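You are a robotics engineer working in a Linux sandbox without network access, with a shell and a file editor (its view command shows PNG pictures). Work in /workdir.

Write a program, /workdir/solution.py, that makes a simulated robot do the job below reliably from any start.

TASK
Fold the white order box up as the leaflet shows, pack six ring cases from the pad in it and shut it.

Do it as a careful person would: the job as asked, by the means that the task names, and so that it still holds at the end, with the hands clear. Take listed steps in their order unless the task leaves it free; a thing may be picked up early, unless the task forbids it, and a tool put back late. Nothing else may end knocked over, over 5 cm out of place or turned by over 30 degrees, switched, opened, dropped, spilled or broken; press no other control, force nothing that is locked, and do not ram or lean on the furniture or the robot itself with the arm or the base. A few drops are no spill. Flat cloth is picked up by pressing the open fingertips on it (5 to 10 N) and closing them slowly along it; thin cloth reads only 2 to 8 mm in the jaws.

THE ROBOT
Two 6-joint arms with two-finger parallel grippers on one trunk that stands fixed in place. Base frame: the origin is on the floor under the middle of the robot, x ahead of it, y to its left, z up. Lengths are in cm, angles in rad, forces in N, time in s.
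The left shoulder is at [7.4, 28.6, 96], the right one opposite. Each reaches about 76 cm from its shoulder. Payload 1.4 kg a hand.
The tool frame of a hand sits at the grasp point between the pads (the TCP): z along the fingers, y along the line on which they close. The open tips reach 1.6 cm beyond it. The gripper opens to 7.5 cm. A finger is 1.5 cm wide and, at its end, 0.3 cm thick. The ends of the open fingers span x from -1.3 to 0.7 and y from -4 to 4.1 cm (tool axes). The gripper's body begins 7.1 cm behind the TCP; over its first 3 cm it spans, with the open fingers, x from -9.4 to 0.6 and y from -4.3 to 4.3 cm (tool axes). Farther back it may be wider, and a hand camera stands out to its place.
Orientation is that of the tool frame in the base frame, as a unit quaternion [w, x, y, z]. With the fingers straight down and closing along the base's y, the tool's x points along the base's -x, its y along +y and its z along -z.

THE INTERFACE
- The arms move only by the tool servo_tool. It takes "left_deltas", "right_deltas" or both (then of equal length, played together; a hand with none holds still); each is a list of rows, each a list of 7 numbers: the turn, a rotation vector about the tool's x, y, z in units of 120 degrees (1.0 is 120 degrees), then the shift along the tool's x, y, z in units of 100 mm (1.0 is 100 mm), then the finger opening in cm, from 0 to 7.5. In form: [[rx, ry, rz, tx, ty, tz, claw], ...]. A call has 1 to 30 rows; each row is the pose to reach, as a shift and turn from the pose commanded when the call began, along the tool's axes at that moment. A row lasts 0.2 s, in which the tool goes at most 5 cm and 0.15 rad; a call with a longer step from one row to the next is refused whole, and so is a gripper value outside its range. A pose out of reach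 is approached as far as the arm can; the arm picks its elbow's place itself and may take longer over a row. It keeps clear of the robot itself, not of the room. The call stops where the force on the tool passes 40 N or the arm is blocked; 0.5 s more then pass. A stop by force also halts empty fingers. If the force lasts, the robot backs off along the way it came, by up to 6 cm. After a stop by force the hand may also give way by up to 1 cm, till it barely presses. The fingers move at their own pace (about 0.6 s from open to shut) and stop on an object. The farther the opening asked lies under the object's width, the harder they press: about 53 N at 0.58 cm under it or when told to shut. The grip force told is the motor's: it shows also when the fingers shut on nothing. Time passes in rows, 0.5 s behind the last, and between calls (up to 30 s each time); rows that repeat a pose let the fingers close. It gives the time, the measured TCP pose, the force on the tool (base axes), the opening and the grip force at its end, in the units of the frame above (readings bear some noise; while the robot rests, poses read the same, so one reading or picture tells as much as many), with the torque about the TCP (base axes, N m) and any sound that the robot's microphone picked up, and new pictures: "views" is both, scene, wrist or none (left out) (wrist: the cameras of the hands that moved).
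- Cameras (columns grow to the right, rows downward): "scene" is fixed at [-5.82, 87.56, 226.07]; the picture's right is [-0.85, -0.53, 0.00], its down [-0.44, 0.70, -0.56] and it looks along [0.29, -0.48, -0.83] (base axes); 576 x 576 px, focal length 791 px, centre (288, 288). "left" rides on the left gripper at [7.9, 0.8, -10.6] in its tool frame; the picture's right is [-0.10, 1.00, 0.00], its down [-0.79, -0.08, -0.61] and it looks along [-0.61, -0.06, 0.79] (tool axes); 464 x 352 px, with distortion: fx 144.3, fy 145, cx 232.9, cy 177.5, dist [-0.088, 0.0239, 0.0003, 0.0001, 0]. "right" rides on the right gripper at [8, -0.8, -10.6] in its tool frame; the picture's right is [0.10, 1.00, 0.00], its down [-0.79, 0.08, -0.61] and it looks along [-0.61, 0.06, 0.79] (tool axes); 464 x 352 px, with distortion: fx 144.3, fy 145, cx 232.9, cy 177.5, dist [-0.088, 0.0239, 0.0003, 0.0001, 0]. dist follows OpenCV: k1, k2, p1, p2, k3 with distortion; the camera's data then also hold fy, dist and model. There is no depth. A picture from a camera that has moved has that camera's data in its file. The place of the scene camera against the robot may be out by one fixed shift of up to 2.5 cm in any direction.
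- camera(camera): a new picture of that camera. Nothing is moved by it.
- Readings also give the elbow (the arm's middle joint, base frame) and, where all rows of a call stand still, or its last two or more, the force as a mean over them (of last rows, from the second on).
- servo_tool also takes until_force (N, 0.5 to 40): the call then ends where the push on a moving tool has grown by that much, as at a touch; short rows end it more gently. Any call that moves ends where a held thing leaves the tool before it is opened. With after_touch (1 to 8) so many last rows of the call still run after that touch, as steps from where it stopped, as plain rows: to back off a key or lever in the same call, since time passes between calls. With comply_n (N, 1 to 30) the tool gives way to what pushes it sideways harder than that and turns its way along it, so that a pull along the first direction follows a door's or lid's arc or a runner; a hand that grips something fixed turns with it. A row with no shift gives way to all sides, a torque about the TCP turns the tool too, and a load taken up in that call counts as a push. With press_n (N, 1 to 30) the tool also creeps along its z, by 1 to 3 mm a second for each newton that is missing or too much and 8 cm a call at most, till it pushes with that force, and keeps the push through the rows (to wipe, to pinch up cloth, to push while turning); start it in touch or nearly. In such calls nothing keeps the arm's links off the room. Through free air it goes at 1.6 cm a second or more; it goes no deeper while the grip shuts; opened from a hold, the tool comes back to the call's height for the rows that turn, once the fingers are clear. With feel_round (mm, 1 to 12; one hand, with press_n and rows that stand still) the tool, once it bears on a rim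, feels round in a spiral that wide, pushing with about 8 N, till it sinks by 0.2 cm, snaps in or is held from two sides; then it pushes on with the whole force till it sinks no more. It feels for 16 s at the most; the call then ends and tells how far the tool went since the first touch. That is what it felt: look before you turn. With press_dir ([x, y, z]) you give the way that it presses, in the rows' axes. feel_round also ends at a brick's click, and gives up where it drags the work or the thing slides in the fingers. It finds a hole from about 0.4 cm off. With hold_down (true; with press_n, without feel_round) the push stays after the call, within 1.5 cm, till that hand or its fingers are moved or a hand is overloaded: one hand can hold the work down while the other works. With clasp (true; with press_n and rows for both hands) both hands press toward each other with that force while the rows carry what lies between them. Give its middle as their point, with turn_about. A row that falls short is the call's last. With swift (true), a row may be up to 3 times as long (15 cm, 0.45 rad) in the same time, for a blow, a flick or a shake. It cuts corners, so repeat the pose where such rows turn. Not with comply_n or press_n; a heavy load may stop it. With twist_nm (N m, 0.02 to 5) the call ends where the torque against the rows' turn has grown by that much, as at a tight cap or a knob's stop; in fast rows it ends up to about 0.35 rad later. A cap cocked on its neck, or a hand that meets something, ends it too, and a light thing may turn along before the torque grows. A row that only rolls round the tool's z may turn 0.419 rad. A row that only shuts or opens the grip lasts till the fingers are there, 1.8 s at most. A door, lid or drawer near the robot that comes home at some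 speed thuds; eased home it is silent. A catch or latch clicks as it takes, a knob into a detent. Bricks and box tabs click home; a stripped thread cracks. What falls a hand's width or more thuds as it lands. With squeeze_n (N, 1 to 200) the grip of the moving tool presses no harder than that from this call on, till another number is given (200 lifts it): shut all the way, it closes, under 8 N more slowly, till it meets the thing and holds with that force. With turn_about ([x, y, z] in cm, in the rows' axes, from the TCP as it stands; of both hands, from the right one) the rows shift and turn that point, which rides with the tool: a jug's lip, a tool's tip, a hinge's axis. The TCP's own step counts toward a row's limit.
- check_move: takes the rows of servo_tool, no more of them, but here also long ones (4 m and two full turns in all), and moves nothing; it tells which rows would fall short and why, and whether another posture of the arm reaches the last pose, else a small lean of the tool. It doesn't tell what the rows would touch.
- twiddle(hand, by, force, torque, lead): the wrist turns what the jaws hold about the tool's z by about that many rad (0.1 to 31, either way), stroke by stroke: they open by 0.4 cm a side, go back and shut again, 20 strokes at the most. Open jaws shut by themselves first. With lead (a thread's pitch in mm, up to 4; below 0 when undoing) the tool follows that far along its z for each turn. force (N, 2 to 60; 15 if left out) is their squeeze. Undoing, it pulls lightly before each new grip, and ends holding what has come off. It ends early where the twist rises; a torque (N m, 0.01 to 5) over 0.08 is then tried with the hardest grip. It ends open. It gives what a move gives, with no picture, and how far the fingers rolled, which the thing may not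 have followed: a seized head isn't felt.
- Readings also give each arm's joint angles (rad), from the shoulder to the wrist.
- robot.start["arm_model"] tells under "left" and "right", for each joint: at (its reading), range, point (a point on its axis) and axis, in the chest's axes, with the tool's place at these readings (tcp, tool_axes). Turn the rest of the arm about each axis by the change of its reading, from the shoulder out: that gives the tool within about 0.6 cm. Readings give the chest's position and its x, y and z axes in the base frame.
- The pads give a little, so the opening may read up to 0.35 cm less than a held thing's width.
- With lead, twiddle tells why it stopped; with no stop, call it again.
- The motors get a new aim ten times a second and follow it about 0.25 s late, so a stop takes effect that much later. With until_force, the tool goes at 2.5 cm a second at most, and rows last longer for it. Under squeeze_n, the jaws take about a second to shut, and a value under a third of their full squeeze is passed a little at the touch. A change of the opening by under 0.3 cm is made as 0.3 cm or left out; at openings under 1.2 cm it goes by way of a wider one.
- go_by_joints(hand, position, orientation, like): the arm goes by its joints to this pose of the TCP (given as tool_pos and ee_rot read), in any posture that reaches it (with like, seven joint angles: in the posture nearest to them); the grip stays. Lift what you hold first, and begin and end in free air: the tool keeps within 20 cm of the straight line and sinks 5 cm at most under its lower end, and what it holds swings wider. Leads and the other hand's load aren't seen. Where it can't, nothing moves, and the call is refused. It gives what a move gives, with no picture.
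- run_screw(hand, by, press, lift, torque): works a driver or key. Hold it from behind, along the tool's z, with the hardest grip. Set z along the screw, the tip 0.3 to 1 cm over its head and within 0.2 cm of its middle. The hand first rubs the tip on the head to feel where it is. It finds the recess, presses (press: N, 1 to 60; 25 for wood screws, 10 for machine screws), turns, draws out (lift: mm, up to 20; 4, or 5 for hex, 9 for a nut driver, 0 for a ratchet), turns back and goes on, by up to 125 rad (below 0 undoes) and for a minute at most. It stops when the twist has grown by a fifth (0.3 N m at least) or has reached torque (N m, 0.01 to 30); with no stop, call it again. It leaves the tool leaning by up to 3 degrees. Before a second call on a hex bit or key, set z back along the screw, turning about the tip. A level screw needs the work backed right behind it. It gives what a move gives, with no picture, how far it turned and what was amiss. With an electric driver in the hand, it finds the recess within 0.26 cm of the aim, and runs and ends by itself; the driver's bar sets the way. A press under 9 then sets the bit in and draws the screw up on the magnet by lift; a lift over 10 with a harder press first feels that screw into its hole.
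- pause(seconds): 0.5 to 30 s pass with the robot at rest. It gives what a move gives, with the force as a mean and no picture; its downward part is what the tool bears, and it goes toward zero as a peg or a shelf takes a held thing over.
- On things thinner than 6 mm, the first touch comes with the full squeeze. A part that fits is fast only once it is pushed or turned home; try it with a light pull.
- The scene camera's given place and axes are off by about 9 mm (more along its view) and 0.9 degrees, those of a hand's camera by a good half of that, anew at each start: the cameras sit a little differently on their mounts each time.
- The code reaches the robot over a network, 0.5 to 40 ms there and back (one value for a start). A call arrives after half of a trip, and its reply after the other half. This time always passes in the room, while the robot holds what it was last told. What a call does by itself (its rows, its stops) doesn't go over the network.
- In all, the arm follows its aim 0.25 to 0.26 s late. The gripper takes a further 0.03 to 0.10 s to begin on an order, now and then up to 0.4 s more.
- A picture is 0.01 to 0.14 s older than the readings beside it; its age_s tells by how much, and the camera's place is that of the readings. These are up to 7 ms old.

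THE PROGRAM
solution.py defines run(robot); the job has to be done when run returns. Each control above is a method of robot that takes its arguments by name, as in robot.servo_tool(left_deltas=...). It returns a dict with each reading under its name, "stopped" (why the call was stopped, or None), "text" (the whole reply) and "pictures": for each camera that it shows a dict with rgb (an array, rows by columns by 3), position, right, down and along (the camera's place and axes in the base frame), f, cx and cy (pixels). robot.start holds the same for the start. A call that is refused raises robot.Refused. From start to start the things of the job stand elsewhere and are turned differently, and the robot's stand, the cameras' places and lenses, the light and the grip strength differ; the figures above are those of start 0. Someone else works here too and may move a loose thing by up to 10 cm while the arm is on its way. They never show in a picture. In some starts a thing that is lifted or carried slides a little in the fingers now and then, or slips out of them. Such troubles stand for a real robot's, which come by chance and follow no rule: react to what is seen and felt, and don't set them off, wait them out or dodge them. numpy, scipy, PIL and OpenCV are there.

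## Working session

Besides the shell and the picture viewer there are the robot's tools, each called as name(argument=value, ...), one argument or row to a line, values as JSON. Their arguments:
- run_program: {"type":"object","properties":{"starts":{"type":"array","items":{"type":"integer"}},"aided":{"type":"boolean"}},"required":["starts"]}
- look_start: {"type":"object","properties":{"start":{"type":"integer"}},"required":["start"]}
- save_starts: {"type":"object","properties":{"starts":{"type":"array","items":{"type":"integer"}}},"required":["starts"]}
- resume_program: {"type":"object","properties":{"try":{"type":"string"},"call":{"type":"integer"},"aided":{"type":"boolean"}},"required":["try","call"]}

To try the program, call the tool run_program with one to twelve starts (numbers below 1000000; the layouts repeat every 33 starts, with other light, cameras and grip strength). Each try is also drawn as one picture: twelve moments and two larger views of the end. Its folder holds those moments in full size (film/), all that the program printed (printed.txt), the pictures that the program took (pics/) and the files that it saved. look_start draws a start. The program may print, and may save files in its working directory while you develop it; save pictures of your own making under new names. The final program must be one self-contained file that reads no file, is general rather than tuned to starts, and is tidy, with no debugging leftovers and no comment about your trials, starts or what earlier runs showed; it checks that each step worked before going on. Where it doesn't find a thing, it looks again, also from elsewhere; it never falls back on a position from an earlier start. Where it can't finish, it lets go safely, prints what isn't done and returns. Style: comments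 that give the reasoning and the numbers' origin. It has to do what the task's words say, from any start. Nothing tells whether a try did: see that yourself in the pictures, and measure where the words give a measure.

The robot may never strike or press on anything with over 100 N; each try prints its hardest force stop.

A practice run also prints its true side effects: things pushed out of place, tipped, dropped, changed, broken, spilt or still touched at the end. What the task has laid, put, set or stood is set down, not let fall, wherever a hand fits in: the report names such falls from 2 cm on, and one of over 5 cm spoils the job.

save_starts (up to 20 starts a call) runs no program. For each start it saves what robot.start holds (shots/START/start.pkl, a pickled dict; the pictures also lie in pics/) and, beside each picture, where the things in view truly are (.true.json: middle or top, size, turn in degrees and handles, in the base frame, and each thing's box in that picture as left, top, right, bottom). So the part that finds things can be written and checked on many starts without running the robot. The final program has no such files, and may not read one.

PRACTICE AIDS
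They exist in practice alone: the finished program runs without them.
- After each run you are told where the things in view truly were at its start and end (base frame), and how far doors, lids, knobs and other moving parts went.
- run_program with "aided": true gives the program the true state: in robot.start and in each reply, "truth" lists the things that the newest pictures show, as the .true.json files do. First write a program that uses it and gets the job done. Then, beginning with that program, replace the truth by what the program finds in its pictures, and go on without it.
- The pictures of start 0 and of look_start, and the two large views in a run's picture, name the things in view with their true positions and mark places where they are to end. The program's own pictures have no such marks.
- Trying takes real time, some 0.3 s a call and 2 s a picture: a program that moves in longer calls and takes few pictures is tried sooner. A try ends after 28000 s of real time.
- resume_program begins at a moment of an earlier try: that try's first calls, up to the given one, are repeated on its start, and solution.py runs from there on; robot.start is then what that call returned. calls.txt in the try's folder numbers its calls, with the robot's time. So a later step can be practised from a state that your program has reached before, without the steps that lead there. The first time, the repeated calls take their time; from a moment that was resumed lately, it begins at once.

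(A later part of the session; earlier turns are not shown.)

run_program(
  starts=[44,46,52,39,33,56],
  aided=true,
)

```text
start 44: the program ran to its end; ended at 771 s after 553 calls; force stops 1, the hardest at 40 N; side effects: none; picture: runs/087_start44/film.png
truly, at the start (base frame, cm): white order box middle [46.7, 11.7, 75.1], turned 11.0 degrees; ring case middle [47.0, -24.7, 76.9], turned -17.0 degrees; white order box inside top [46.6, 11.8, 75.3], turned 11.0 degrees; ring case middle [44.4, -32.8, 76.9], turned -22.0 degrees; ring case middle [49.6, -16.6, 76.9], turned -14.0 degrees; ring case middle [42.0, -14.2, 76.9], turned -21.0 degrees; ring case middle [36.8, -30.4, 76.9], turned -15.0 degrees; ring case middle [39.4, -22.3, 76.9], turned -13.0 degrees; white order box left side middle [34.3, 9.2, 75.1], turned to 0.0 degrees (shut 90.0, open 0.0); white order box left front ear middle [36.4, -1.3, 75.1], turned to -0.0 degrees (shut 90.0, open 0.0); pad middle [43.2, -23.5, 75.3], turned -18.0 degrees; white order box left back ear middle [32.2, 19.6, 75.1], turned to 0.0 degrees (shut 90.0, open 0.0); white order box front wall middle [48.7, 1.3, 75.1], turned to -0.0 degrees (shut 90.0, open 0.0); white order box wall top middle [49.3, -1.5, 75.1], turned to 0.0 degrees (shut 90.0, open 0.0); white order box inner wall middle [49.8, -4.2, 75.1], turned to 0.0 degrees (shut 90.0, open 0.0); pink mould half middle [42.5, -45.0, 75.8], turned -84.0 degrees
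truly, at the end (base frame, cm): white order box middle [42.3, 16.3, 75.1], turned -12.0 degrees; ring case middle [47.0, -24.7, 76.9], turned -17.0 degrees; white order box inside top [42.4, 16.4, 75.3], turned -12.0 degrees; ring case middle [44.4, -32.8, 76.9], turned -22.0 degrees; ring case middle [49.6, -16.6, 76.9], turned -14.0 degrees; ring case middle [42.0, -14.2, 76.9], turned -21.0 degrees; ring case middle [36.8, -30.4, 76.9], turned -15.0 degrees; ring case middle [39.4, -22.3, 76.9], turned -13.0 degrees; white order box left lid wing middle [35.5, 39.3, 75.2], turned to 0.3 degrees (shut 90.0, open 0.0); white order box left back ear middle [36.1, 25.3, 78.2], turned to 96.3 degrees (shut 90.0, open 0.0); pink mould half middle [42.5, -45.0, 75.8], turned -84.0 degrees; white order box lid middle [46.7, 36.5, 75.2], turned to -0.1 degrees (shut 90.0, open 0.0); white order box left side middle [31.9, 18.5, 77.6], turned to 76.8 degrees (shut 90.0, open 0.0); white order box back wall middle [44.6, 26.7, 75.2], turned to 0.1 degrees (shut 90.0, open 0.0); white order box lid flap middle [48.7, 46.0, 75.2], turned to 0.0 degrees (shut 90.0, open 0.0); pad middle [43.2, -23.5, 75.3], turned -18.0 degrees
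truly, parts that move: white order box left side turns from 90 (shut) to 0 (open) degrees: 0 at the start, 0 to 131.3 on the way, 76.8 at the end; white order box left front ear turns from 90 (shut) to 0 (open) degrees: -0 at the start, -1.1 to 151.3 on the way, 83.2 at the end; white order box left back ear turns from 90 (shut) to 0 (open) degrees: 0 at the start, -1 to 169 on the way, 96.3 at the end; white order box front wall turns from 90 (shut) to 0 (open) degrees: -0 at the start, -0.3 to 91 on the way, 50.4 at the end; white order box wall top turns from 90 (shut) to 0 (open) degrees: 0 at the start, -1.4 to 9.9 on the way, 1.4 at the end; white order box inner wall turns from 90 (shut) to 0 (open) degrees: 0 at the start, 0 to 99.8 on the way, 60.4 at the end; white order box left lid wing turns from 90 (shut) to 0 (open) degrees: 0 at the start, 0 to 0.4 on the way, 0.3 at the end; white order box lid flap turns from 90 (shut) to 0 (open) degrees: 0 at the start, 0 to 0.1 on the way, 0 at the end
Not done: folding, packing, shutting, because the box is not to be seen.

start 46: the program ran to its end; ended at 948 s after 676 calls; force stops 2, the hardest at 40 N; side effects: none; picture: runs/087_start46/film.png
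truly, at the start (base frame, cm): white order box middle [49.3, 8.0, 75.1], turned 1.0 degrees; ring case middle [46.1, -35.4, 76.9], turned 171.0 degrees; white order box inside top [49.3, 8.2, 75.3], turned 1.0 degrees; ring case middle [55.8, -28.9, 76.9], turned 172.0 degrees; ring case middle [49.9, -18.8, 76.9], turned 163.0 degrees; ring case middle [48.0, -27.1, 76.9], turned 168.0 degrees; ring case middle [57.7, -20.6, 76.9], turned 170.0 degrees; ring case middle [53.9, -37.2, 76.9], turned 164.0 degrees; white order box left side middle [36.7, 7.8, 75.1], turned to 0.0 degrees (shut 90.0, open 0.0); white order box left front ear middle [36.9, -3.0, 75.1], turned to -0.0 degrees (shut 90.0, open 0.0); white order box left back ear middle [36.5, 18.4, 75.1], turned to 0.0 degrees (shut 90.0, open 0.0); pink mould half middle [42.5, -50.0, 75.8], turned -84.0 degrees; white order box front wall middle [49.5, -2.6, 75.1], turned to -0.0 degrees (shut 90.0, open 0.0); white order box wall top middle [49.6, -5.4, 75.1], turned to 0.0 degrees (shut 90.0, open 0.0); white order box inner wall middle [49.6, -8.1, 75.1], turned to 0.0 degrees (shut 90.0, open 0.0); white order box back wall middle [49.1, 18.6, 75.1], turned to -0.0 degrees (shut 90.0, open 0.0)
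truly, at the end (base frame, cm): white order box middle [42.4, 20.6, 75.1], turned -13.0 degrees; ring case middle [46.1, -35.4, 76.9], turned 171.0 degrees; white order box inside top [42.4, 20.8, 75.3], turned -13.0 degrees; ring case middle [55.8, -28.9, 76.9], turned 172.0 degrees; ring case middle [49.9, -18.8, 76.9], turned 163.0 degrees; ring case middle [48.0, -27.1, 76.9], turned 168.0 degrees; ring case middle [57.7, -20.6, 76.9], turned 170.0 degrees; ring case middle [53.9, -37.2, 76.9], turned 164.0 degrees; white order box left back ear middle [36.0, 29.6, 78.2], turned to 100.0 degrees (shut 90.0, open 0.0); white order box left lid wing middle [35.7, 43.7, 75.2], turned to 0.2 degrees (shut 90.0, open 0.0); white order box left side middle [31.8, 23.0, 77.5], turned to 74.9 degrees (shut 90.0, open 0.0); pink mould half middle [42.5, -50.0, 75.8], turned -84.0 degrees; white order box lid middle [46.9, 40.9, 75.1], turned to 0.0 degrees (shut 90.0, open 0.0); white order box back wall middle [44.7, 31.0, 75.1], turned to 0.0 degrees (shut 90.0, open 0.0); white order box lid flap middle [49.0, 50.3, 75.2], turned to 0.0 degrees (shut 90.0, open 0.0); white order box left front ear middle [32.8, 14.6, 78.3], turned to 86.7 degrees (shut 90.0, open 0.0)
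truly, parts that move: white order box left side turns from 90 (shut) to 0 (open) degrees: 0 at the start, 0 to 125.8 on the way, 74.9 at the end; white order box left front ear turns from 90 (shut) to 0 (open) degrees: -0 at the start, -0.6 to 156.3 on the way, 86.7 at the end; white order box left back ear turns from 90 (shut) to 0 (open) degrees: 0 at the start, -0.6 to 170 on the way, 100 at the end; white order box front wall turns from 90 (shut) to 0 (open) degrees: -0 at the start, -1.1 to 94.6 on the way, 54.2 at the end; white order box wall top turns from 90 (shut) to 0 (open) degrees: 0 at the start, -0.5 to 32.2 on the way, 15.6 at the end; white order box inner wall turns from 90 (shut) to 0 (open) degrees: 0 at the start, 0 to 62.1 on the way, 37.1 at the end; white order box back wall turns from 90 (shut) to 0 (open) degrees: -0 at the start, -0.9 to 0.3 on the way, 0 at the end; white order box left lid wing turns from 90 (shut) to 0 (open) degrees: 0 at the start, 0 to 0.3 on the way, 0.2 at the end
Not done: folding, packing, shutting, because the front wall does not lock.

start 52: the program ran to its end; ended at 516 s after 377 calls; force stops 0; side effects: none; picture: runs/087_start52/film.png
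truly, at the start (base frame, cm): white order box middle [38.9, 27.6, 75.1], turned -16.0 degrees; ring case middle [42.6, -25.0, 76.9], turned 162.0 degrees; white order box inside top [38.9, 27.7, 75.3], turned -16.0 degrees; ring case middle [39.4, -6.5, 76.9], turned 161.0 degrees; ring case middle [44.9, -16.8, 76.9], turned 170.0 degrees; ring case middle [34.9, -22.9, 76.9], turned 169.0 degrees; ring case middle [37.2, -14.7, 76.9], turned 166.0 degrees; ring case middle [47.1, -8.6, 76.9], turned 168.0 degrees; pad middle [41.0, -15.7, 75.3], turned 165.0 degrees; white order box inner wall middle [34.3, 12.1, 75.1], turned to 0.0 degrees (shut 90.0, open 0.0); white order box wall top middle [35.1, 14.7, 75.1], turned to -0.0 degrees (shut 90.0, open 0.0); white order box front wall middle [35.9, 17.4, 75.1], turned to -0.0 degrees (shut 90.0, open 0.0); white order box left front ear middle [23.8, 20.8, 75.1], turned to -0.0 degrees (shut 90.0, open 0.0); pink mould half middle [32.5, -40.0, 75.8], turned -84.0 degrees; white order box right front ear middle [47.9, 13.7, 75.1], turned to -0.0 degrees (shut 90.0, open 0.0); yellow mould half middle [45.5, -40.0, 75.8], turned -95.0 degrees
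truly, at the end (base frame, cm): white order box middle [41.4, 22.6, 75.1], turned -3.0 degrees; ring case middle [42.6, -25.0, 76.9], turned 162.0 degrees; white order box inside top [41.4, 22.7, 75.3], turned -3.0 degrees; ring case middle [39.4, -6.5, 76.9], turned 161.0 degrees; ring case middle [44.9, -16.8, 76.9], turned 170.0 degrees; ring case middle [34.9, -22.9, 76.9], turned 169.0 degrees; ring case middle [37.2, -14.7, 76.9], turned 166.0 degrees; ring case middle [47.1, -8.6, 76.9], turned 168.0 degrees; white order box left back ear middle [33.9, 30.6, 78.1], turned to 95.1 degrees (shut 90.0, open 0.0); pink mould half middle [32.5, -40.0, 75.8], turned -84.0 degrees; white order box left lid wing middle [31.0, 44.2, 75.2], turned to 0.2 degrees (shut 90.0, open 0.0); white order box left side middle [30.8, 23.2, 77.6], turned to 79.4 degrees (shut 90.0, open 0.0); white order box lid middle [42.5, 43.3, 75.2], turned to -0.1 degrees (shut 90.0, open 0.0); white order box back wall middle [42.0, 33.2, 75.2], turned to 0.1 degrees (shut 90.0, open 0.0); yellow mould half middle [45.5, -40.0, 75.8], turned -95.0 degrees; mould clamp middle [40.5, -55.0, 78.8], turned -90.0 degrees
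truly, parts that move: white order box inner wall turns from 90 (shut) to 0 (open) degrees: 0 at the start, 0 to 99.3 on the way, 57 at the end; white order box wall top turns from 90 (shut) to 0 (open) degrees: -0 at the start, -0.7 to 9.1 on the way, 1.8 at the end; white order box front wall turns from 90 (shut) to 0 (open) degrees: -0 at the start, -0.9 to 91 on the way, 41.1 at the end; white order box left front ear turns from 90 (shut) to 0 (open) degrees: -0 at the start, -2.3 to 153.3 on the way, 84.9 at the end; white order box right front ear turns from 90 (shut) to 0 (open) degrees: -0 at the start, -5 to 157 on the way, 86.8 at the end; white order box left back ear turns from 90 (shut) to 0 (open) degrees: 0 at the start, -2.4 to 172 on the way, 95.1 at the end; white order box left side turns from 90 (shut) to 0 (open) degrees: 0 at the start, 0 to 137.5 on the way, 79.4 at the end; white order box back wall turns from 90 (shut) to 0 (open) degrees: -0 at the start, -0.2 to 0.5 on the way, 0.1 at the end
Not done: folding, packing, shutting, because the box is not to be seen.

start 39: the program ran to its end; ended at 671 s after 486 calls; force stops 4, the hardest at 40 N; side effects: none; picture: runs/087_start39/film.png
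truly, at the start (base frame, cm): white order box middle [43.8, 23.0, 75.1], turned -12.0 degrees; ring case middle [35.3, -8.8, 76.9], turned 77.0 degrees; white order box inside top [43.8, 23.2, 75.3], turned -12.0 degrees; ring case middle [36.6, -0.9, 76.9], turned 84.0 degrees; ring case middle [45.0, -2.3, 76.9], turned 81.0 degrees; ring case middle [52.0, -11.6, 76.9], turned 83.0 degrees; ring case middle [53.3, -3.7, 76.9], turned 76.0 degrees; ring case middle [43.6, -10.2, 76.9], turned 85.0 degrees; white order box left side middle [31.4, 25.5, 75.1], turned to 0.0 degrees (shut 90.0, open 0.0); white order box left front ear middle [29.3, 15.0, 75.1], turned to -0.0 degrees (shut 90.0, open 0.0); white order box front wall middle [41.6, 12.6, 75.1], turned to -0.0 degrees (shut 90.0, open 0.0); white order box wall top middle [41.1, 9.9, 75.1], turned to 0.0 degrees (shut 90.0, open 0.0); white order box inner wall middle [40.5, 7.2, 75.1], turned to 0.0 degrees (shut 90.0, open 0.0); pad middle [44.3, -6.2, 75.3], turned 80.0 degrees; white order box left back ear middle [33.5, 35.9, 75.1], turned to 0.0 degrees (shut 90.0, open 0.0); pink mould half middle [32.5, -30.0, 75.8], turned -84.0 degrees
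truly, at the end (base frame, cm): white order box middle [41.3, 25.6, 75.1], turned -8.0 degrees; ring case middle [35.3, -8.8, 76.9], turned 77.0 degrees; white order box inside top [41.3, 25.8, 75.3], turned -8.0 degrees; ring case middle [36.6, -0.9, 76.9], turned 84.0 degrees; ring case middle [45.0, -2.3, 76.9], turned 81.0 degrees; ring case middle [52.0, -11.6, 76.9], turned 83.0 degrees; ring case middle [53.3, -3.7, 76.9], turned 76.0 degrees; ring case middle [43.6, -10.2, 76.9], turned 85.0 degrees; white order box left back ear middle [30.3, 37.7, 75.8], turned to -0.6 degrees (shut 90.0, open 0.0); pink mould half middle [32.5, -30.0, 75.8], turned -84.0 degrees; mould clamp middle [40.5, -45.0, 78.8], turned -90.0 degrees; white order box left lid wing middle [32.6, 48.0, 75.2], turned to 0.0 degrees (shut 90.0, open 0.0); white order box left side middle [28.9, 27.3, 75.9], turned to 17.0 degrees (shut 90.0, open 0.0); white order box back wall middle [42.7, 36.1, 75.2], turned to 0.1 degrees (shut 90.0, open 0.0); white order box lid middle [44.0, 46.1, 75.2], turned to -0.1 degrees (shut 90.0, open 0.0); yellow mould half middle [45.5, -30.0, 75.8], turned -95.0 degrees
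truly, parts that move: white order box left side turns from 90 (shut) to 0 (open) degrees: 0 at the start, 0 to 79.3 on the way, 17 at the end; white order box left front ear turns from 90 (shut) to 0 (open) degrees: -0 at the start, -0 to 0.6 on the way, 0.2 at the end; white order box front wall turns from 90 (shut) to 0 (open) degrees: -0 at the start, -1.2 to 0.8 on the way, 0.1 at the end; white order box wall top turns from 90 (shut) to 0 (open) degrees: 0 at the start, -0.6 to 0.2 on the way, -0.4 at the end; white order box inner wall turns from 90 (shut) to 0 (open) degrees: 0 at the start, 0 to 20.7 on the way, 20.4 at the end; white order box left back ear turns from 90 (shut) to 0 (open) degrees: 0 at the start, -1.6 to 1 on the way, -0.6 at the end; white order box left lid wing turns from 90 (shut) to 0 (open) degrees: 0 at the start, -0.1 to 0.3 on the way, 0 at the end; white order box back wall turns from 90 (shut) to 0 (open) degrees: -0 at the start, -0.3 to 0.4 on the way, 0.1 at the end
Not done: folding, packing, shutting, because the ears do not stay folded in.

start 33: the program ran to its end; ended at 659 s after 463 calls; force stops 1, the hardest at 40 N; side effects: none; picture: runs/087_start33/film.png
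truly, at the start (base frame, cm): white order box middle [51.7, 14.9, 75.1], turned 22.0 degrees; ring case middle [52.5, -34.9, 76.9], turned 126.0 degrees; white order box inside top [51.6, 15.0, 75.3], turned 22.0 degrees; ring case middle [59.0, -29.5, 76.9], turned 134.0 degrees; ring case middle [65.6, -24.1, 76.9], turned 132.0 degrees; ring case middle [60.5, -17.9, 76.9], turned 125.0 degrees; ring case middle [47.4, -28.7, 76.9], turned 133.0 degrees; ring case middle [54.0, -23.3, 76.9], turned 130.0 degrees; white order box left side middle [40.0, 10.2, 75.1], turned to 0.0 degrees (shut 90.0, open 0.0); white order box left front ear middle [44.0, 0.2, 75.1], turned to -0.0 degrees (shut 90.0, open 0.0); white order box left back ear middle [36.0, 20.0, 75.1], turned to 0.0 degrees (shut 90.0, open 0.0); white order box left lid wing middle [33.1, 30.1, 75.1], turned to 0.0 degrees (shut 90.0, open 0.0); white order box front wall middle [55.6, 5.0, 75.1], turned to -0.0 degrees (shut 90.0, open 0.0); white order box wall top middle [56.7, 2.4, 75.1], turned to 0.0 degrees (shut 90.0, open 0.0); white order box back wall middle [47.7, 24.7, 75.1], turned to -0.0 degrees (shut 90.0, open 0.0); pink mould half middle [47.5, -45.0, 75.8], turned -84.0 degrees
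truly, at the end (base frame, cm): white order box middle [42.3, 13.4, 75.1], turned -3.0 degrees; ring case middle [52.5, -34.9, 76.9], turned 126.0 degrees; white order box inside top [42.3, 13.6, 75.3], turned -3.0 degrees; ring case middle [59.0, -29.5, 76.9], turned 134.0 degrees; ring case middle [65.6, -24.1, 76.9], turned 132.0 degrees; ring case middle [60.5, -17.9, 76.9], turned 125.0 degrees; ring case middle [47.4, -28.7, 76.9], turned 133.0 degrees; ring case middle [54.0, -23.3, 76.9], turned 130.0 degrees; white order box left lid wing middle [31.7, 34.9, 75.1], turned to -1.1 degrees (shut 90.0, open 0.0); white order box left back ear middle [34.1, 21.3, 78.5], turned to 95.8 degrees (shut 90.0, open 0.0); white order box lid middle [43.2, 34.1, 75.2], turned to 0.0 degrees (shut 90.0, open 0.0); white order box lid flap middle [43.7, 43.7, 75.2], turned to 0.2 degrees (shut 90.0, open 0.0); pink mould half middle [47.5, -45.0, 75.8], turned -84.0 degrees; white order box back wall middle [42.8, 24.0, 75.1], turned to 0.0 degrees (shut 90.0, open 0.0); white order box left side middle [31.2, 13.9, 77.4], turned to 67.6 degrees (shut 90.0, open 0.0); white order box right lid wing middle [54.8, 33.9, 75.2], turned to 0.9 degrees (shut 90.0, open 0.0)
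truly, parts that move: white order box left side turns from 90 (shut) to 0 (open) degrees: 0 at the start, 0 to 127.4 on the way, 67.6 at the end; white order box left front ear turns from 90 (shut) to 0 (open) degrees: -0 at the start, -0.3 to 156.7 on the way, 85.9 at the end; white order box left back ear turns from 90 (shut) to 0 (open) degrees: 0 at the start, -0.5 to 172 on the way, 95.8 at the end; white order box left lid wing turns from 90 (shut) to 0 (open) degrees: 0 at the start, -1.3 to 0 on the way, -1.1 at the end; white order box front wall turns from 90 (shut) to 0 (open) degrees: -0 at the start, -1 to 1 on the way, 0.1 at the end; white order box wall top turns from 90 (shut) to 0 (open) degrees: 0 at the start, -1.4 to 0 on the way, -1.1 at the end; white order box back wall turns from 90 (shut) to 0 (open) degrees: -0 at the start, -0.9 to 0.4 on the way, 0 at the end; white order box lid flap turns from 90 (shut) to 0 (open) degrees: 0 at the start, 0 to 0.2 on the way, 0.2 at the end
Not done: folding, packing, shutting, because the side walls do not stay up.

start 56: the program ran to its end; ended at 849 s after 609 calls; force stops 2, the hardest at 40 N; side effects: none; picture: runs/087_start56/film.png
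truly, at the start (base frame, cm): white order box middle [42.6, 5.2, 75.1], turned 20.0 degrees; ring case middle [45.8, -19.2, 76.9], turned -169.0 degrees; white order box inside top [42.6, 5.3, 75.3], turned 20.0 degrees; ring case middle [53.5, -17.1, 76.9], turned -162.0 degrees; ring case middle [58.1, -33.4, 76.9], turned -168.0 degrees; ring case middle [50.4, -35.6, 76.9], turned -161.0 degrees; ring case middle [48.1, -27.4, 76.9], turned -164.0 degrees; ring case middle [55.8, -25.2, 76.9], turned -160.0 degrees; white order box left side middle [30.8, 0.8, 75.1], turned to 0.0 degrees (shut 90.0, open 0.0); white order box left front ear middle [34.6, -9.3, 75.1], turned to -0.0 degrees (shut 90.0, open 0.0); white order box left back ear middle [27.1, 10.7, 75.1], turned to 0.0 degrees (shut 90.0, open 0.0); pink mould half middle [37.5, -50.0, 75.8], turned -84.0 degrees; white order box front wall middle [46.3, -4.8, 75.1], turned to -0.0 degrees (shut 90.0, open 0.0); white order box back wall middle [38.9, 15.1, 75.1], turned to -0.0 degrees (shut 90.0, open 0.0); white order box wall top middle [47.3, -7.4, 75.1], turned to 0.0 degrees (shut 90.0, open 0.0); white order box left lid wing middle [24.4, 20.8, 75.1], turned to 0.0 degrees (shut 90.0, open 0.0)
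truly, at the end (base frame, cm): white order box middle [41.0, 15.2, 75.1], turned -1.0 degrees; ring case middle [45.8, -19.2, 76.9], turned -169.0 degrees; white order box inside top [41.0, 15.4, 75.3], turned -1.0 degrees; ring case middle [53.5, -17.1, 76.9], turned -162.0 degrees; ring case middle [58.1, -33.4, 76.9], turned -168.0 degrees; ring case middle [50.4, -35.6, 76.9], turned -161.0 degrees; ring case middle [48.1, -27.4, 76.9], turned -164.0 degrees; ring case middle [55.8, -25.2, 76.9], turned -160.0 degrees; white order box left lid wing middle [29.9, 36.5, 75.2], turned to 0.8 degrees (shut 90.0, open 0.0); white order box lid middle [41.5, 35.9, 75.2], turned to -0.1 degrees (shut 90.0, open 0.0); pink mould half middle [37.5, -50.0, 75.8], turned -84.0 degrees; white order box left back ear middle [32.6, 22.8, 78.5], turned to 98.5 degrees (shut 90.0, open 0.0); white order box lid flap middle [41.7, 45.6, 75.2], turned to 0.0 degrees (shut 90.0, open 0.0); white order box back wall middle [41.3, 25.8, 75.2], turned to 0.1 degrees (shut 90.0, open 0.0); perforated flask middle [50.5, 57.0, 82.5], turned -90.0 degrees; yellow mould half middle [50.5, -50.0, 75.8], turned -95.0 degrees
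truly, parts that move: white order box left side turns from 90 (shut) to 0 (open) degrees: 0 at the start, 0 to 127.8 on the way, 66.7 at the end; white order box left front ear turns from 90 (shut) to 0 (open) degrees: -0 at the start, -1.2 to 158.7 on the way, 89.3 at the end; white order box left back ear turns from 90 (shut) to 0 (open) degrees: 0 at the start, -1.3 to 170.2 on the way, 98.5 at the end; white order box front wall turns from 90 (shut) to 0 (open) degrees: -0 at the start, -1 to 91.2 on the way, 40.7 at the end; white order box back wall turns from 90 (shut) to 0 (open) degrees: -0 at the start, -1 to 0.2 on the way, 0.1 at the end; white order box wall top turns from 90 (shut) to 0 (open) degrees: 0 at the start, -0.3 to 10.7 on the way, 1.4 at the end; white order box left lid wing turns from 90 (shut) to 0 (open) degrees: 0 at the start, 0 to 1 on the way, 0.8 at the end; white order box lid flap turns from 90 (shut) to 0 (open) degrees: 0 at the start, 0 to 0.1 on the way, 0 at the end
Not done: folding, packing, shutting, because the front wall does not lock.
```

```bash
cd /workdir; wc -l src/*.py dev.py; ls runs | tail -12; cat runs/087_start44/log.txt | cut -c1-220 | head -150
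```

```text
  317 src/a_core.py
   94 src/b_model.py
  134 src/c_vis.py
   99 src/c_wfind.py
  191 src/c_wtrack.py
  103 src/c_xsurvey.py
  204 src/d_crease.py
  167 src/f_tray.py
  127 src/g_lid.py
   61 src/h_pack.py
  369 src/j_job.py
   87 dev.py
 1953 total
085_start47
085_start50
085_start52
085_start53
085_start57
085_start62
087_start33
087_start39
087_start44
087_start46
087_start52
087_start56
survey [9, 9] 2 [1. 3. 2. 3. 1. 2. 2. 3. 4. 3. 4. 4. 1. 2. 1. 1. 1. 6.] 3.43 edge 28.5
pad [[32.79999923706055, -32.79999923706055], [47.20000076293945, -37.29999923706055], [54.599998474121094, -14.0], [40.099998474121094, -9.399999618530273]]
DONE finding the things
place 46.93 11.92 11.4 -> 41.0 14 -8
  #79/75s see 0.69/385 at 47.0 11.6 11 err 0.3 -0.1 0.3 ls=30(0) rs=0
#79/75s carry
  #90/94s BAD 0.21/416 at 43.0 11.4 1 err -4.4 -0.5 -11.2 ls=43(0) rs=102(0)
  #90/94s see 0.73/404 at 47.7 12.2 12 err 0.3 0.3 0.3 ls=2 rs=0
place 47.74 12.23 12.32 -> 41.0 14 -8
  #98/103s see 0.74/387 at 47.8 12.1 12 err 0.4 0.2 0.2 ls=-3(0) rs=0
#98/103s carry
#98/103s lift right side
#98/103s lift left side
  #108/117s see 0.73/389 at 48.1 12.1 12 err 0.4 0.2 0.3 ls=8(11) rs=1
place 48.1 12.12 12.34 -> 41.0 14 -8
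  #116/125s see 0.73/390 at 48.1 12.1 12 err 0.4 0.2 0.2 ls=8(11) rs=0
#116/125s carry
  #127/144s see 0.70/394 at 41.0 14.4 -7 err 0.3 0.1 0.2 ls=45 rs=1
  #135/151s see 0.70/397 at 41.1 14.4 -7 err 0.4 0.1 0.3 ls=44
#135/151s overbend left side
  #146/180s see 0.65/440 at 41.8 14.2 -7 err 0.4 -0.0 0.2 ls=94(76)
  #152/183s see 0.66/422 at 41.9 14.2 -6 err 0.5 -0.0 0.8 rs=1 !ls=94(76)
#152/183s lift right side
  #162/201s see 0.63/427 at 41.8 14.2 -6 err 0.6 -0.0 0.6 rs=19 !ls=94(76)
#162/201s overbend right side
   STOP stopped in row 7 (left hand): the force on the tool passed its limit at 40 N (the readings are from after the stop); the commanded pose is now the measured one
   resync left [ 0.   -0.01  0.01 -0.01  0.    0.  ] 219.9
  #175/225s see 0.63/428 at 41.7 13.8 -6 err 0.4 0.0 -0.3 rs=82 !ls=94(76)
  #181/228s see 0.60/385 at 41.9 13.7 -6 err 0.6 -0.1 -0.3 iw=4(0) !ls=94(76)
#181/228s lift inner wall
  #191/242s see 0.61/376 at 41.6 13.9 -6 err 0.3 -0.1 -0.3 iw=19 !ls=94(76)
   resync right [ 0.   -0.01  0.01 -0.    0.01 -0.  ] 249.4
  #206/255s see 0.63/432 at 41.6 14.0 -6 err 0.3 0.1 -0.4 ls=93(76) rs=82 lbe=1? rbe=-1?
#206/255s fold_ear right back ear
  #216/272s see 0.62/442 at 41.4 14.1 -6 err 0.1 0.2 -0.5 ls=93(76) rs=66 lbe=8? rbe=95?
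#216/272s fold_ear left back ear
  #226/288s see 0.62/443 at 41.6 14.0 -6 err 0.3 0.1 -0.3 ls=92(67) rs=67(64) lbe=81? rbe=95?
#226/288s fold_ear left back ear
  #236/303s see 0.60/443 at 41.6 14.0 -6 err 0.3 0.1 -0.3 ls=92(67) rs=128(64) lbe=85? rbe=83?
#236/303s fold_ear right back ear
  #246/318s see 0.64/423 at 41.5 13.9 -7 err 0.1 0.1 -0.1 ls=67 rs=65 lbe=98? rbe=94?
  #263/337s see 0.48/382 at 41.7 13.9 -7 err 0.3 0.1 0.4 ls=97(67) rs=130(64) lfe=2(-1) rfe=-2?
#263/337s fold_ear right front ear
  #273/355s BAD 0.48/389 at 41.4 13.9 -6 err 0.0 0.1 0.9 ls=100(67) rs=127(64) lfe=2(-1) rfe=-1?
  #273/355s see 0.49/391 at 41.4 13.9 -6 err 0.0 0.1 0.9 ls=100(67) rs=128(64) lfe=3(-1) rfe=-2?
#273/355s fold_ear right front ear
  #283/375s BAD 0.43/390 at 41.4 13.8 -6 err 0.0 -0.1 1.0 ls=100(67) rs=124(64) lfe=3(-1) rfe=-2?
  #283/375s BAD 0.45/383 at 41.8 13.9 -6 err 0.4 -0.0 1.4 ls=95(67) rs=128(64) lfe=2(-1) rfe=-1?
  #289/381s see 0.60/319 at 41.7 13.8 -6 err 0.3 -0.1 0.6 ls=66 rs=64 lfe=0? rfe=-1?
#289/381s fold_ear right front ear
  #299/398s see 0.52/375 at 41.5 14.0 -6 err 0.1 0.1 0.9 ls=99(67) rs=66 lfe=3? rfe=87
#299/398s fold_ear left front ear
  #309/417s see 0.59/369 at 41.7 13.8 -6 err 0.3 -0.1 0.7 ls=69 rs=64 lfe=82? rfe=88?
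  #318/426s see 0.64/417 at 41.6 13.9 -7 err 0.2 -0.0 0.3 ls=69 rs=63
#318/426s stand right side
  #327/440s see 0.64/428 at 41.7 14.0 -7 err 0.4 0.0 0.3 ls=69 rs=80
#327/440s stand left side
  #336/457s see 0.64/437 at 42.0 13.8 -7 err 0.3 0.0 0.4 ls=77 rs=80
#336/457s stand left side
  #345/474s see 0.63/439 at 42.4 13.6 -7 err 0.3 0.1 0.3 ls=77 rs=80
  #353/482s BAD 0.45/357 at 42.5 14.0 -6 err 0.4 0.5 0.6 ls=77 rs=128(81) lfe=76(83) rfe=85(88) fw=7(0) iw=58?
  #353/482s see 0.54/383 at 42.5 13.6 -6 err 0.4 0.1 0.6 ls=77 rs=81 lfe=80(83) rfe=86 fw=3(0) iw=67?
#354/489s raise_front
  #370/513s BAD 0.34/371 at 42.3 14.1 -5 err 0.2 0.6 1.5 ls=98(76) rs=125(81) lfe=86(83) rfe=92(89) fw=53(47) iw=27(19)
  #370/513s BAD 0.35/372 at 42.4 14.1 -6 err 0.3 0.6 1.3 ls=99(76) rs=125(81) lfe=87(83) rfe=93(89) fw=53(47) iw=28(19)
  #376/519s BAD 0.45/319 at 42.6 14.4 -6 err 0.5 0.9 1.1 ls=93(76) rs=128(81) lfe=79(83) rfe=99(89) fw=42(47) iw=18
  #376/519s see 0.58/354 at 42.4 13.6 -7 err 0.3 0.1 0.5 ls=76 rs=81 lfe=80(83) rfe=87 fw=46 iw=18
#378/526s lock_front
#385/540s press_tabs
  #400/557s BAD 0.35/393 at 42.9 16.7 -9 err 0.5 1.4 1.3 ls=97(77) rs=128(81) lfe=101(83) rfe=124(89) fw=23(52) iw=56
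  #400/557s BAD 0.46/345 at 42.7 16.3 -9 err 0.3 1.0 0.9 ls=100(77) rs=126(81) lfe=100(83) rfe=124(89) fw=43(52) iw=69(57)
  #406/563s BAD 0.45/326 at 43.4 16.3 -8 err 1.0 1.0 2.2 ls=90? rs=87(81) lfe=91(83) rfe=83(89) fw=41(52) iw=72(57)
  #406/563s see 0.61/306 at 42.7 15.6 -9 err 0.3 0.3 0.6 ls=77? rs=80 lfe=-3(83) rfe=87 fw=49(52) iw=63(57)
  #420/579s see 0.57/315 at 42.6 15.6 -9 err 0.2 0.3 0.6 ls=77 rs=81? lfe=-0(83) rfe=86?
#420/579s fold_ear left front ear
  #430/599s see 0.55/295 at 42.3 16.1 -11 err 0.1 0.4 1.0 ls=76 rs=125(81) lfe=55? rfe=95?
#430/599s fold_ear left front ear
  #440/617s BAD 0.40/310 at 42.2 15.5 -11 err 0.0 -0.2 1.0 ls=101(77) rs=124(81) lfe=79? rfe=93?
  #440/617s BAD 0.37/308 at 41.7 15.6 -12 err -0.5 -0.1 0.3 ls=107(77) rs=119(81) lfe=78? rfe=90?
  #446/622s BAD 0.47/283 at 42.5 15.4 -11 err 0.3 -0.3 0.5 ls=77 rs=126(81) lfe=78? rfe=100?
  #446/622s see 0.51/290 at 42.5 15.3 -11 err 0.3 -0.4 0.5 ls=77 rs=81 lfe=78? rfe=91?
  #457/637s see 0.61/329 at 42.4 16.0 -11 err 0.2 0.3 0.8 ls=77 rs=82 lfe=76(81) rfe=92(84) fw=46 iw=59
#458/642s lock_front
  #474/666s BAD 0.44/319 at 43.2 17.7 -12 err 0.8 1.4 0.5 ls=97(77) rs=133(81) lfe=80(83) rfe=97(86) fw=39(52) iw=73(58)
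  #474/666s see 0.51/305 at 43.3 17.0 -12 err 0.9 0.7 0.3 ls=95(77) rs=86(81) lfe=85 rfe=65(86) fw=45(52) iw=66(58)
  #488/684s see 0.51/275 at 42.8 17.4 -12 err 0.4 1.1 0.2 ls=78 rs=130(81) lfe=71(83) rfe=115?
#488/684s fold_ear left front ear
  #498/701s see 0.54/289 at 42.6 17.1 -12 err 0.2 0.8 0.3 ls=77 rs=126(81) lfe=75? rfe=88?
  #509/715s BAD 0.34/410 at 43.7 18.3 -11 err 1.3 2.0 1.4 ls=92(77) rs=85(81) lfe=76(83) rfe=82(89) fw=122(50) iw=44(60)
  #509/715s BAD 0.32/358 at 43.5 17.7 -11 err 1.1 1.4 0.8 ls=94(77) rs=85(81) lfe=82 rfe=74(89) fw=39(50) iw=19(60)
  #515/721s BAD 0.45/294 at 43.0 17.8 -12 err 0.6 1.5 0.5 ls=89(77) rs=129(81) lfe=86(83) rfe=89 fw=15(50) iw=67(60)
  #515/721s see 0.50/300 at 43.1 17.0 -12 err 0.7 0.7 0.4 ls=87(77) rs=82 lfe=2(83) rfe=75(89) fw=48(50) iw=10(60)
   resync right [-0.   -0.02  0.02 -0.01 -0.    0.  ] 737.8
  #530/738s BAD 0.40/291 at 42.7 16.6 -12 err 0.3 0.3 0.1 ls=77 rs=79 lfe=4(83) rfe=29? !iw=10(60)
  #530/738s BAD 0.39/290 at 42.6 16.6 -12 err 0.2 0.3 -0.1 ls=77 rs=79(81) lfe=4(83) rfe=29? !iw=10(60)
  #536/743s BAD 0.38/301 at 41.9 17.0 -14 err -0.5 0.7 -1.8 ls=111(77) rs=64(81) lfe=-4? rfe=86? !iw=10(60)
  #536/743s BAD 0.46/293 at 42.4 16.8 -13 err 0.0 0.5 -0.6 ls=81(77) rs=73(81) lfe=3? rfe=87? !iw=10(60)
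  #536/743s BAD 0.46/295 at 42.4 16.8 -13 err -0.0 0.5 -0.6 ls=81(77) rs=73(81) lfe=4? rfe=87? lbe=97 rbe=98(93) !iw=10(60)
  #542/750s BAD 0.39/335 at 42.7 17.3 -12 err 0.3 1.0 0.2 ls=78 rs=120(81) lfe=3? rfe=110? !iw=10(60)
  #542/750s BAD 0.41/346 at 42.7 17.3 -12 err 0.3 1.0 0.0 ls=78 rs=73(81) lfe=3? rfe=79? !iw=10(60)
  #542/750s BAD 0.41/354 at 42.7 17.3 -12 err 0.3 1.0 0.1 ls=78 rs=75(81) lfe=3? rfe=79? lbe=102(96) rbe=104(93) !iw=10(60)
  #548/758s BAD 0.40/221 at 42.5 16.4 -12 err 0.2 0.1 -0.2 ls=79 rs=121(81) lfe=26(83) rfe=53?
  #548/758s BAD 0.40/220 at 42.5 16.3 -12 err 0.2 0.0 -0.2 ls=79 rs=121(81) lfe=2(83) rfe=60?
  #548/758s BAD 0.40/220 at 42.6 16.3 -12 err 0.3 0.0 -0.1 ls=79 rs=121(81) lfe=1(83) rfe=54? lbe=98 rbe=90(93)
```

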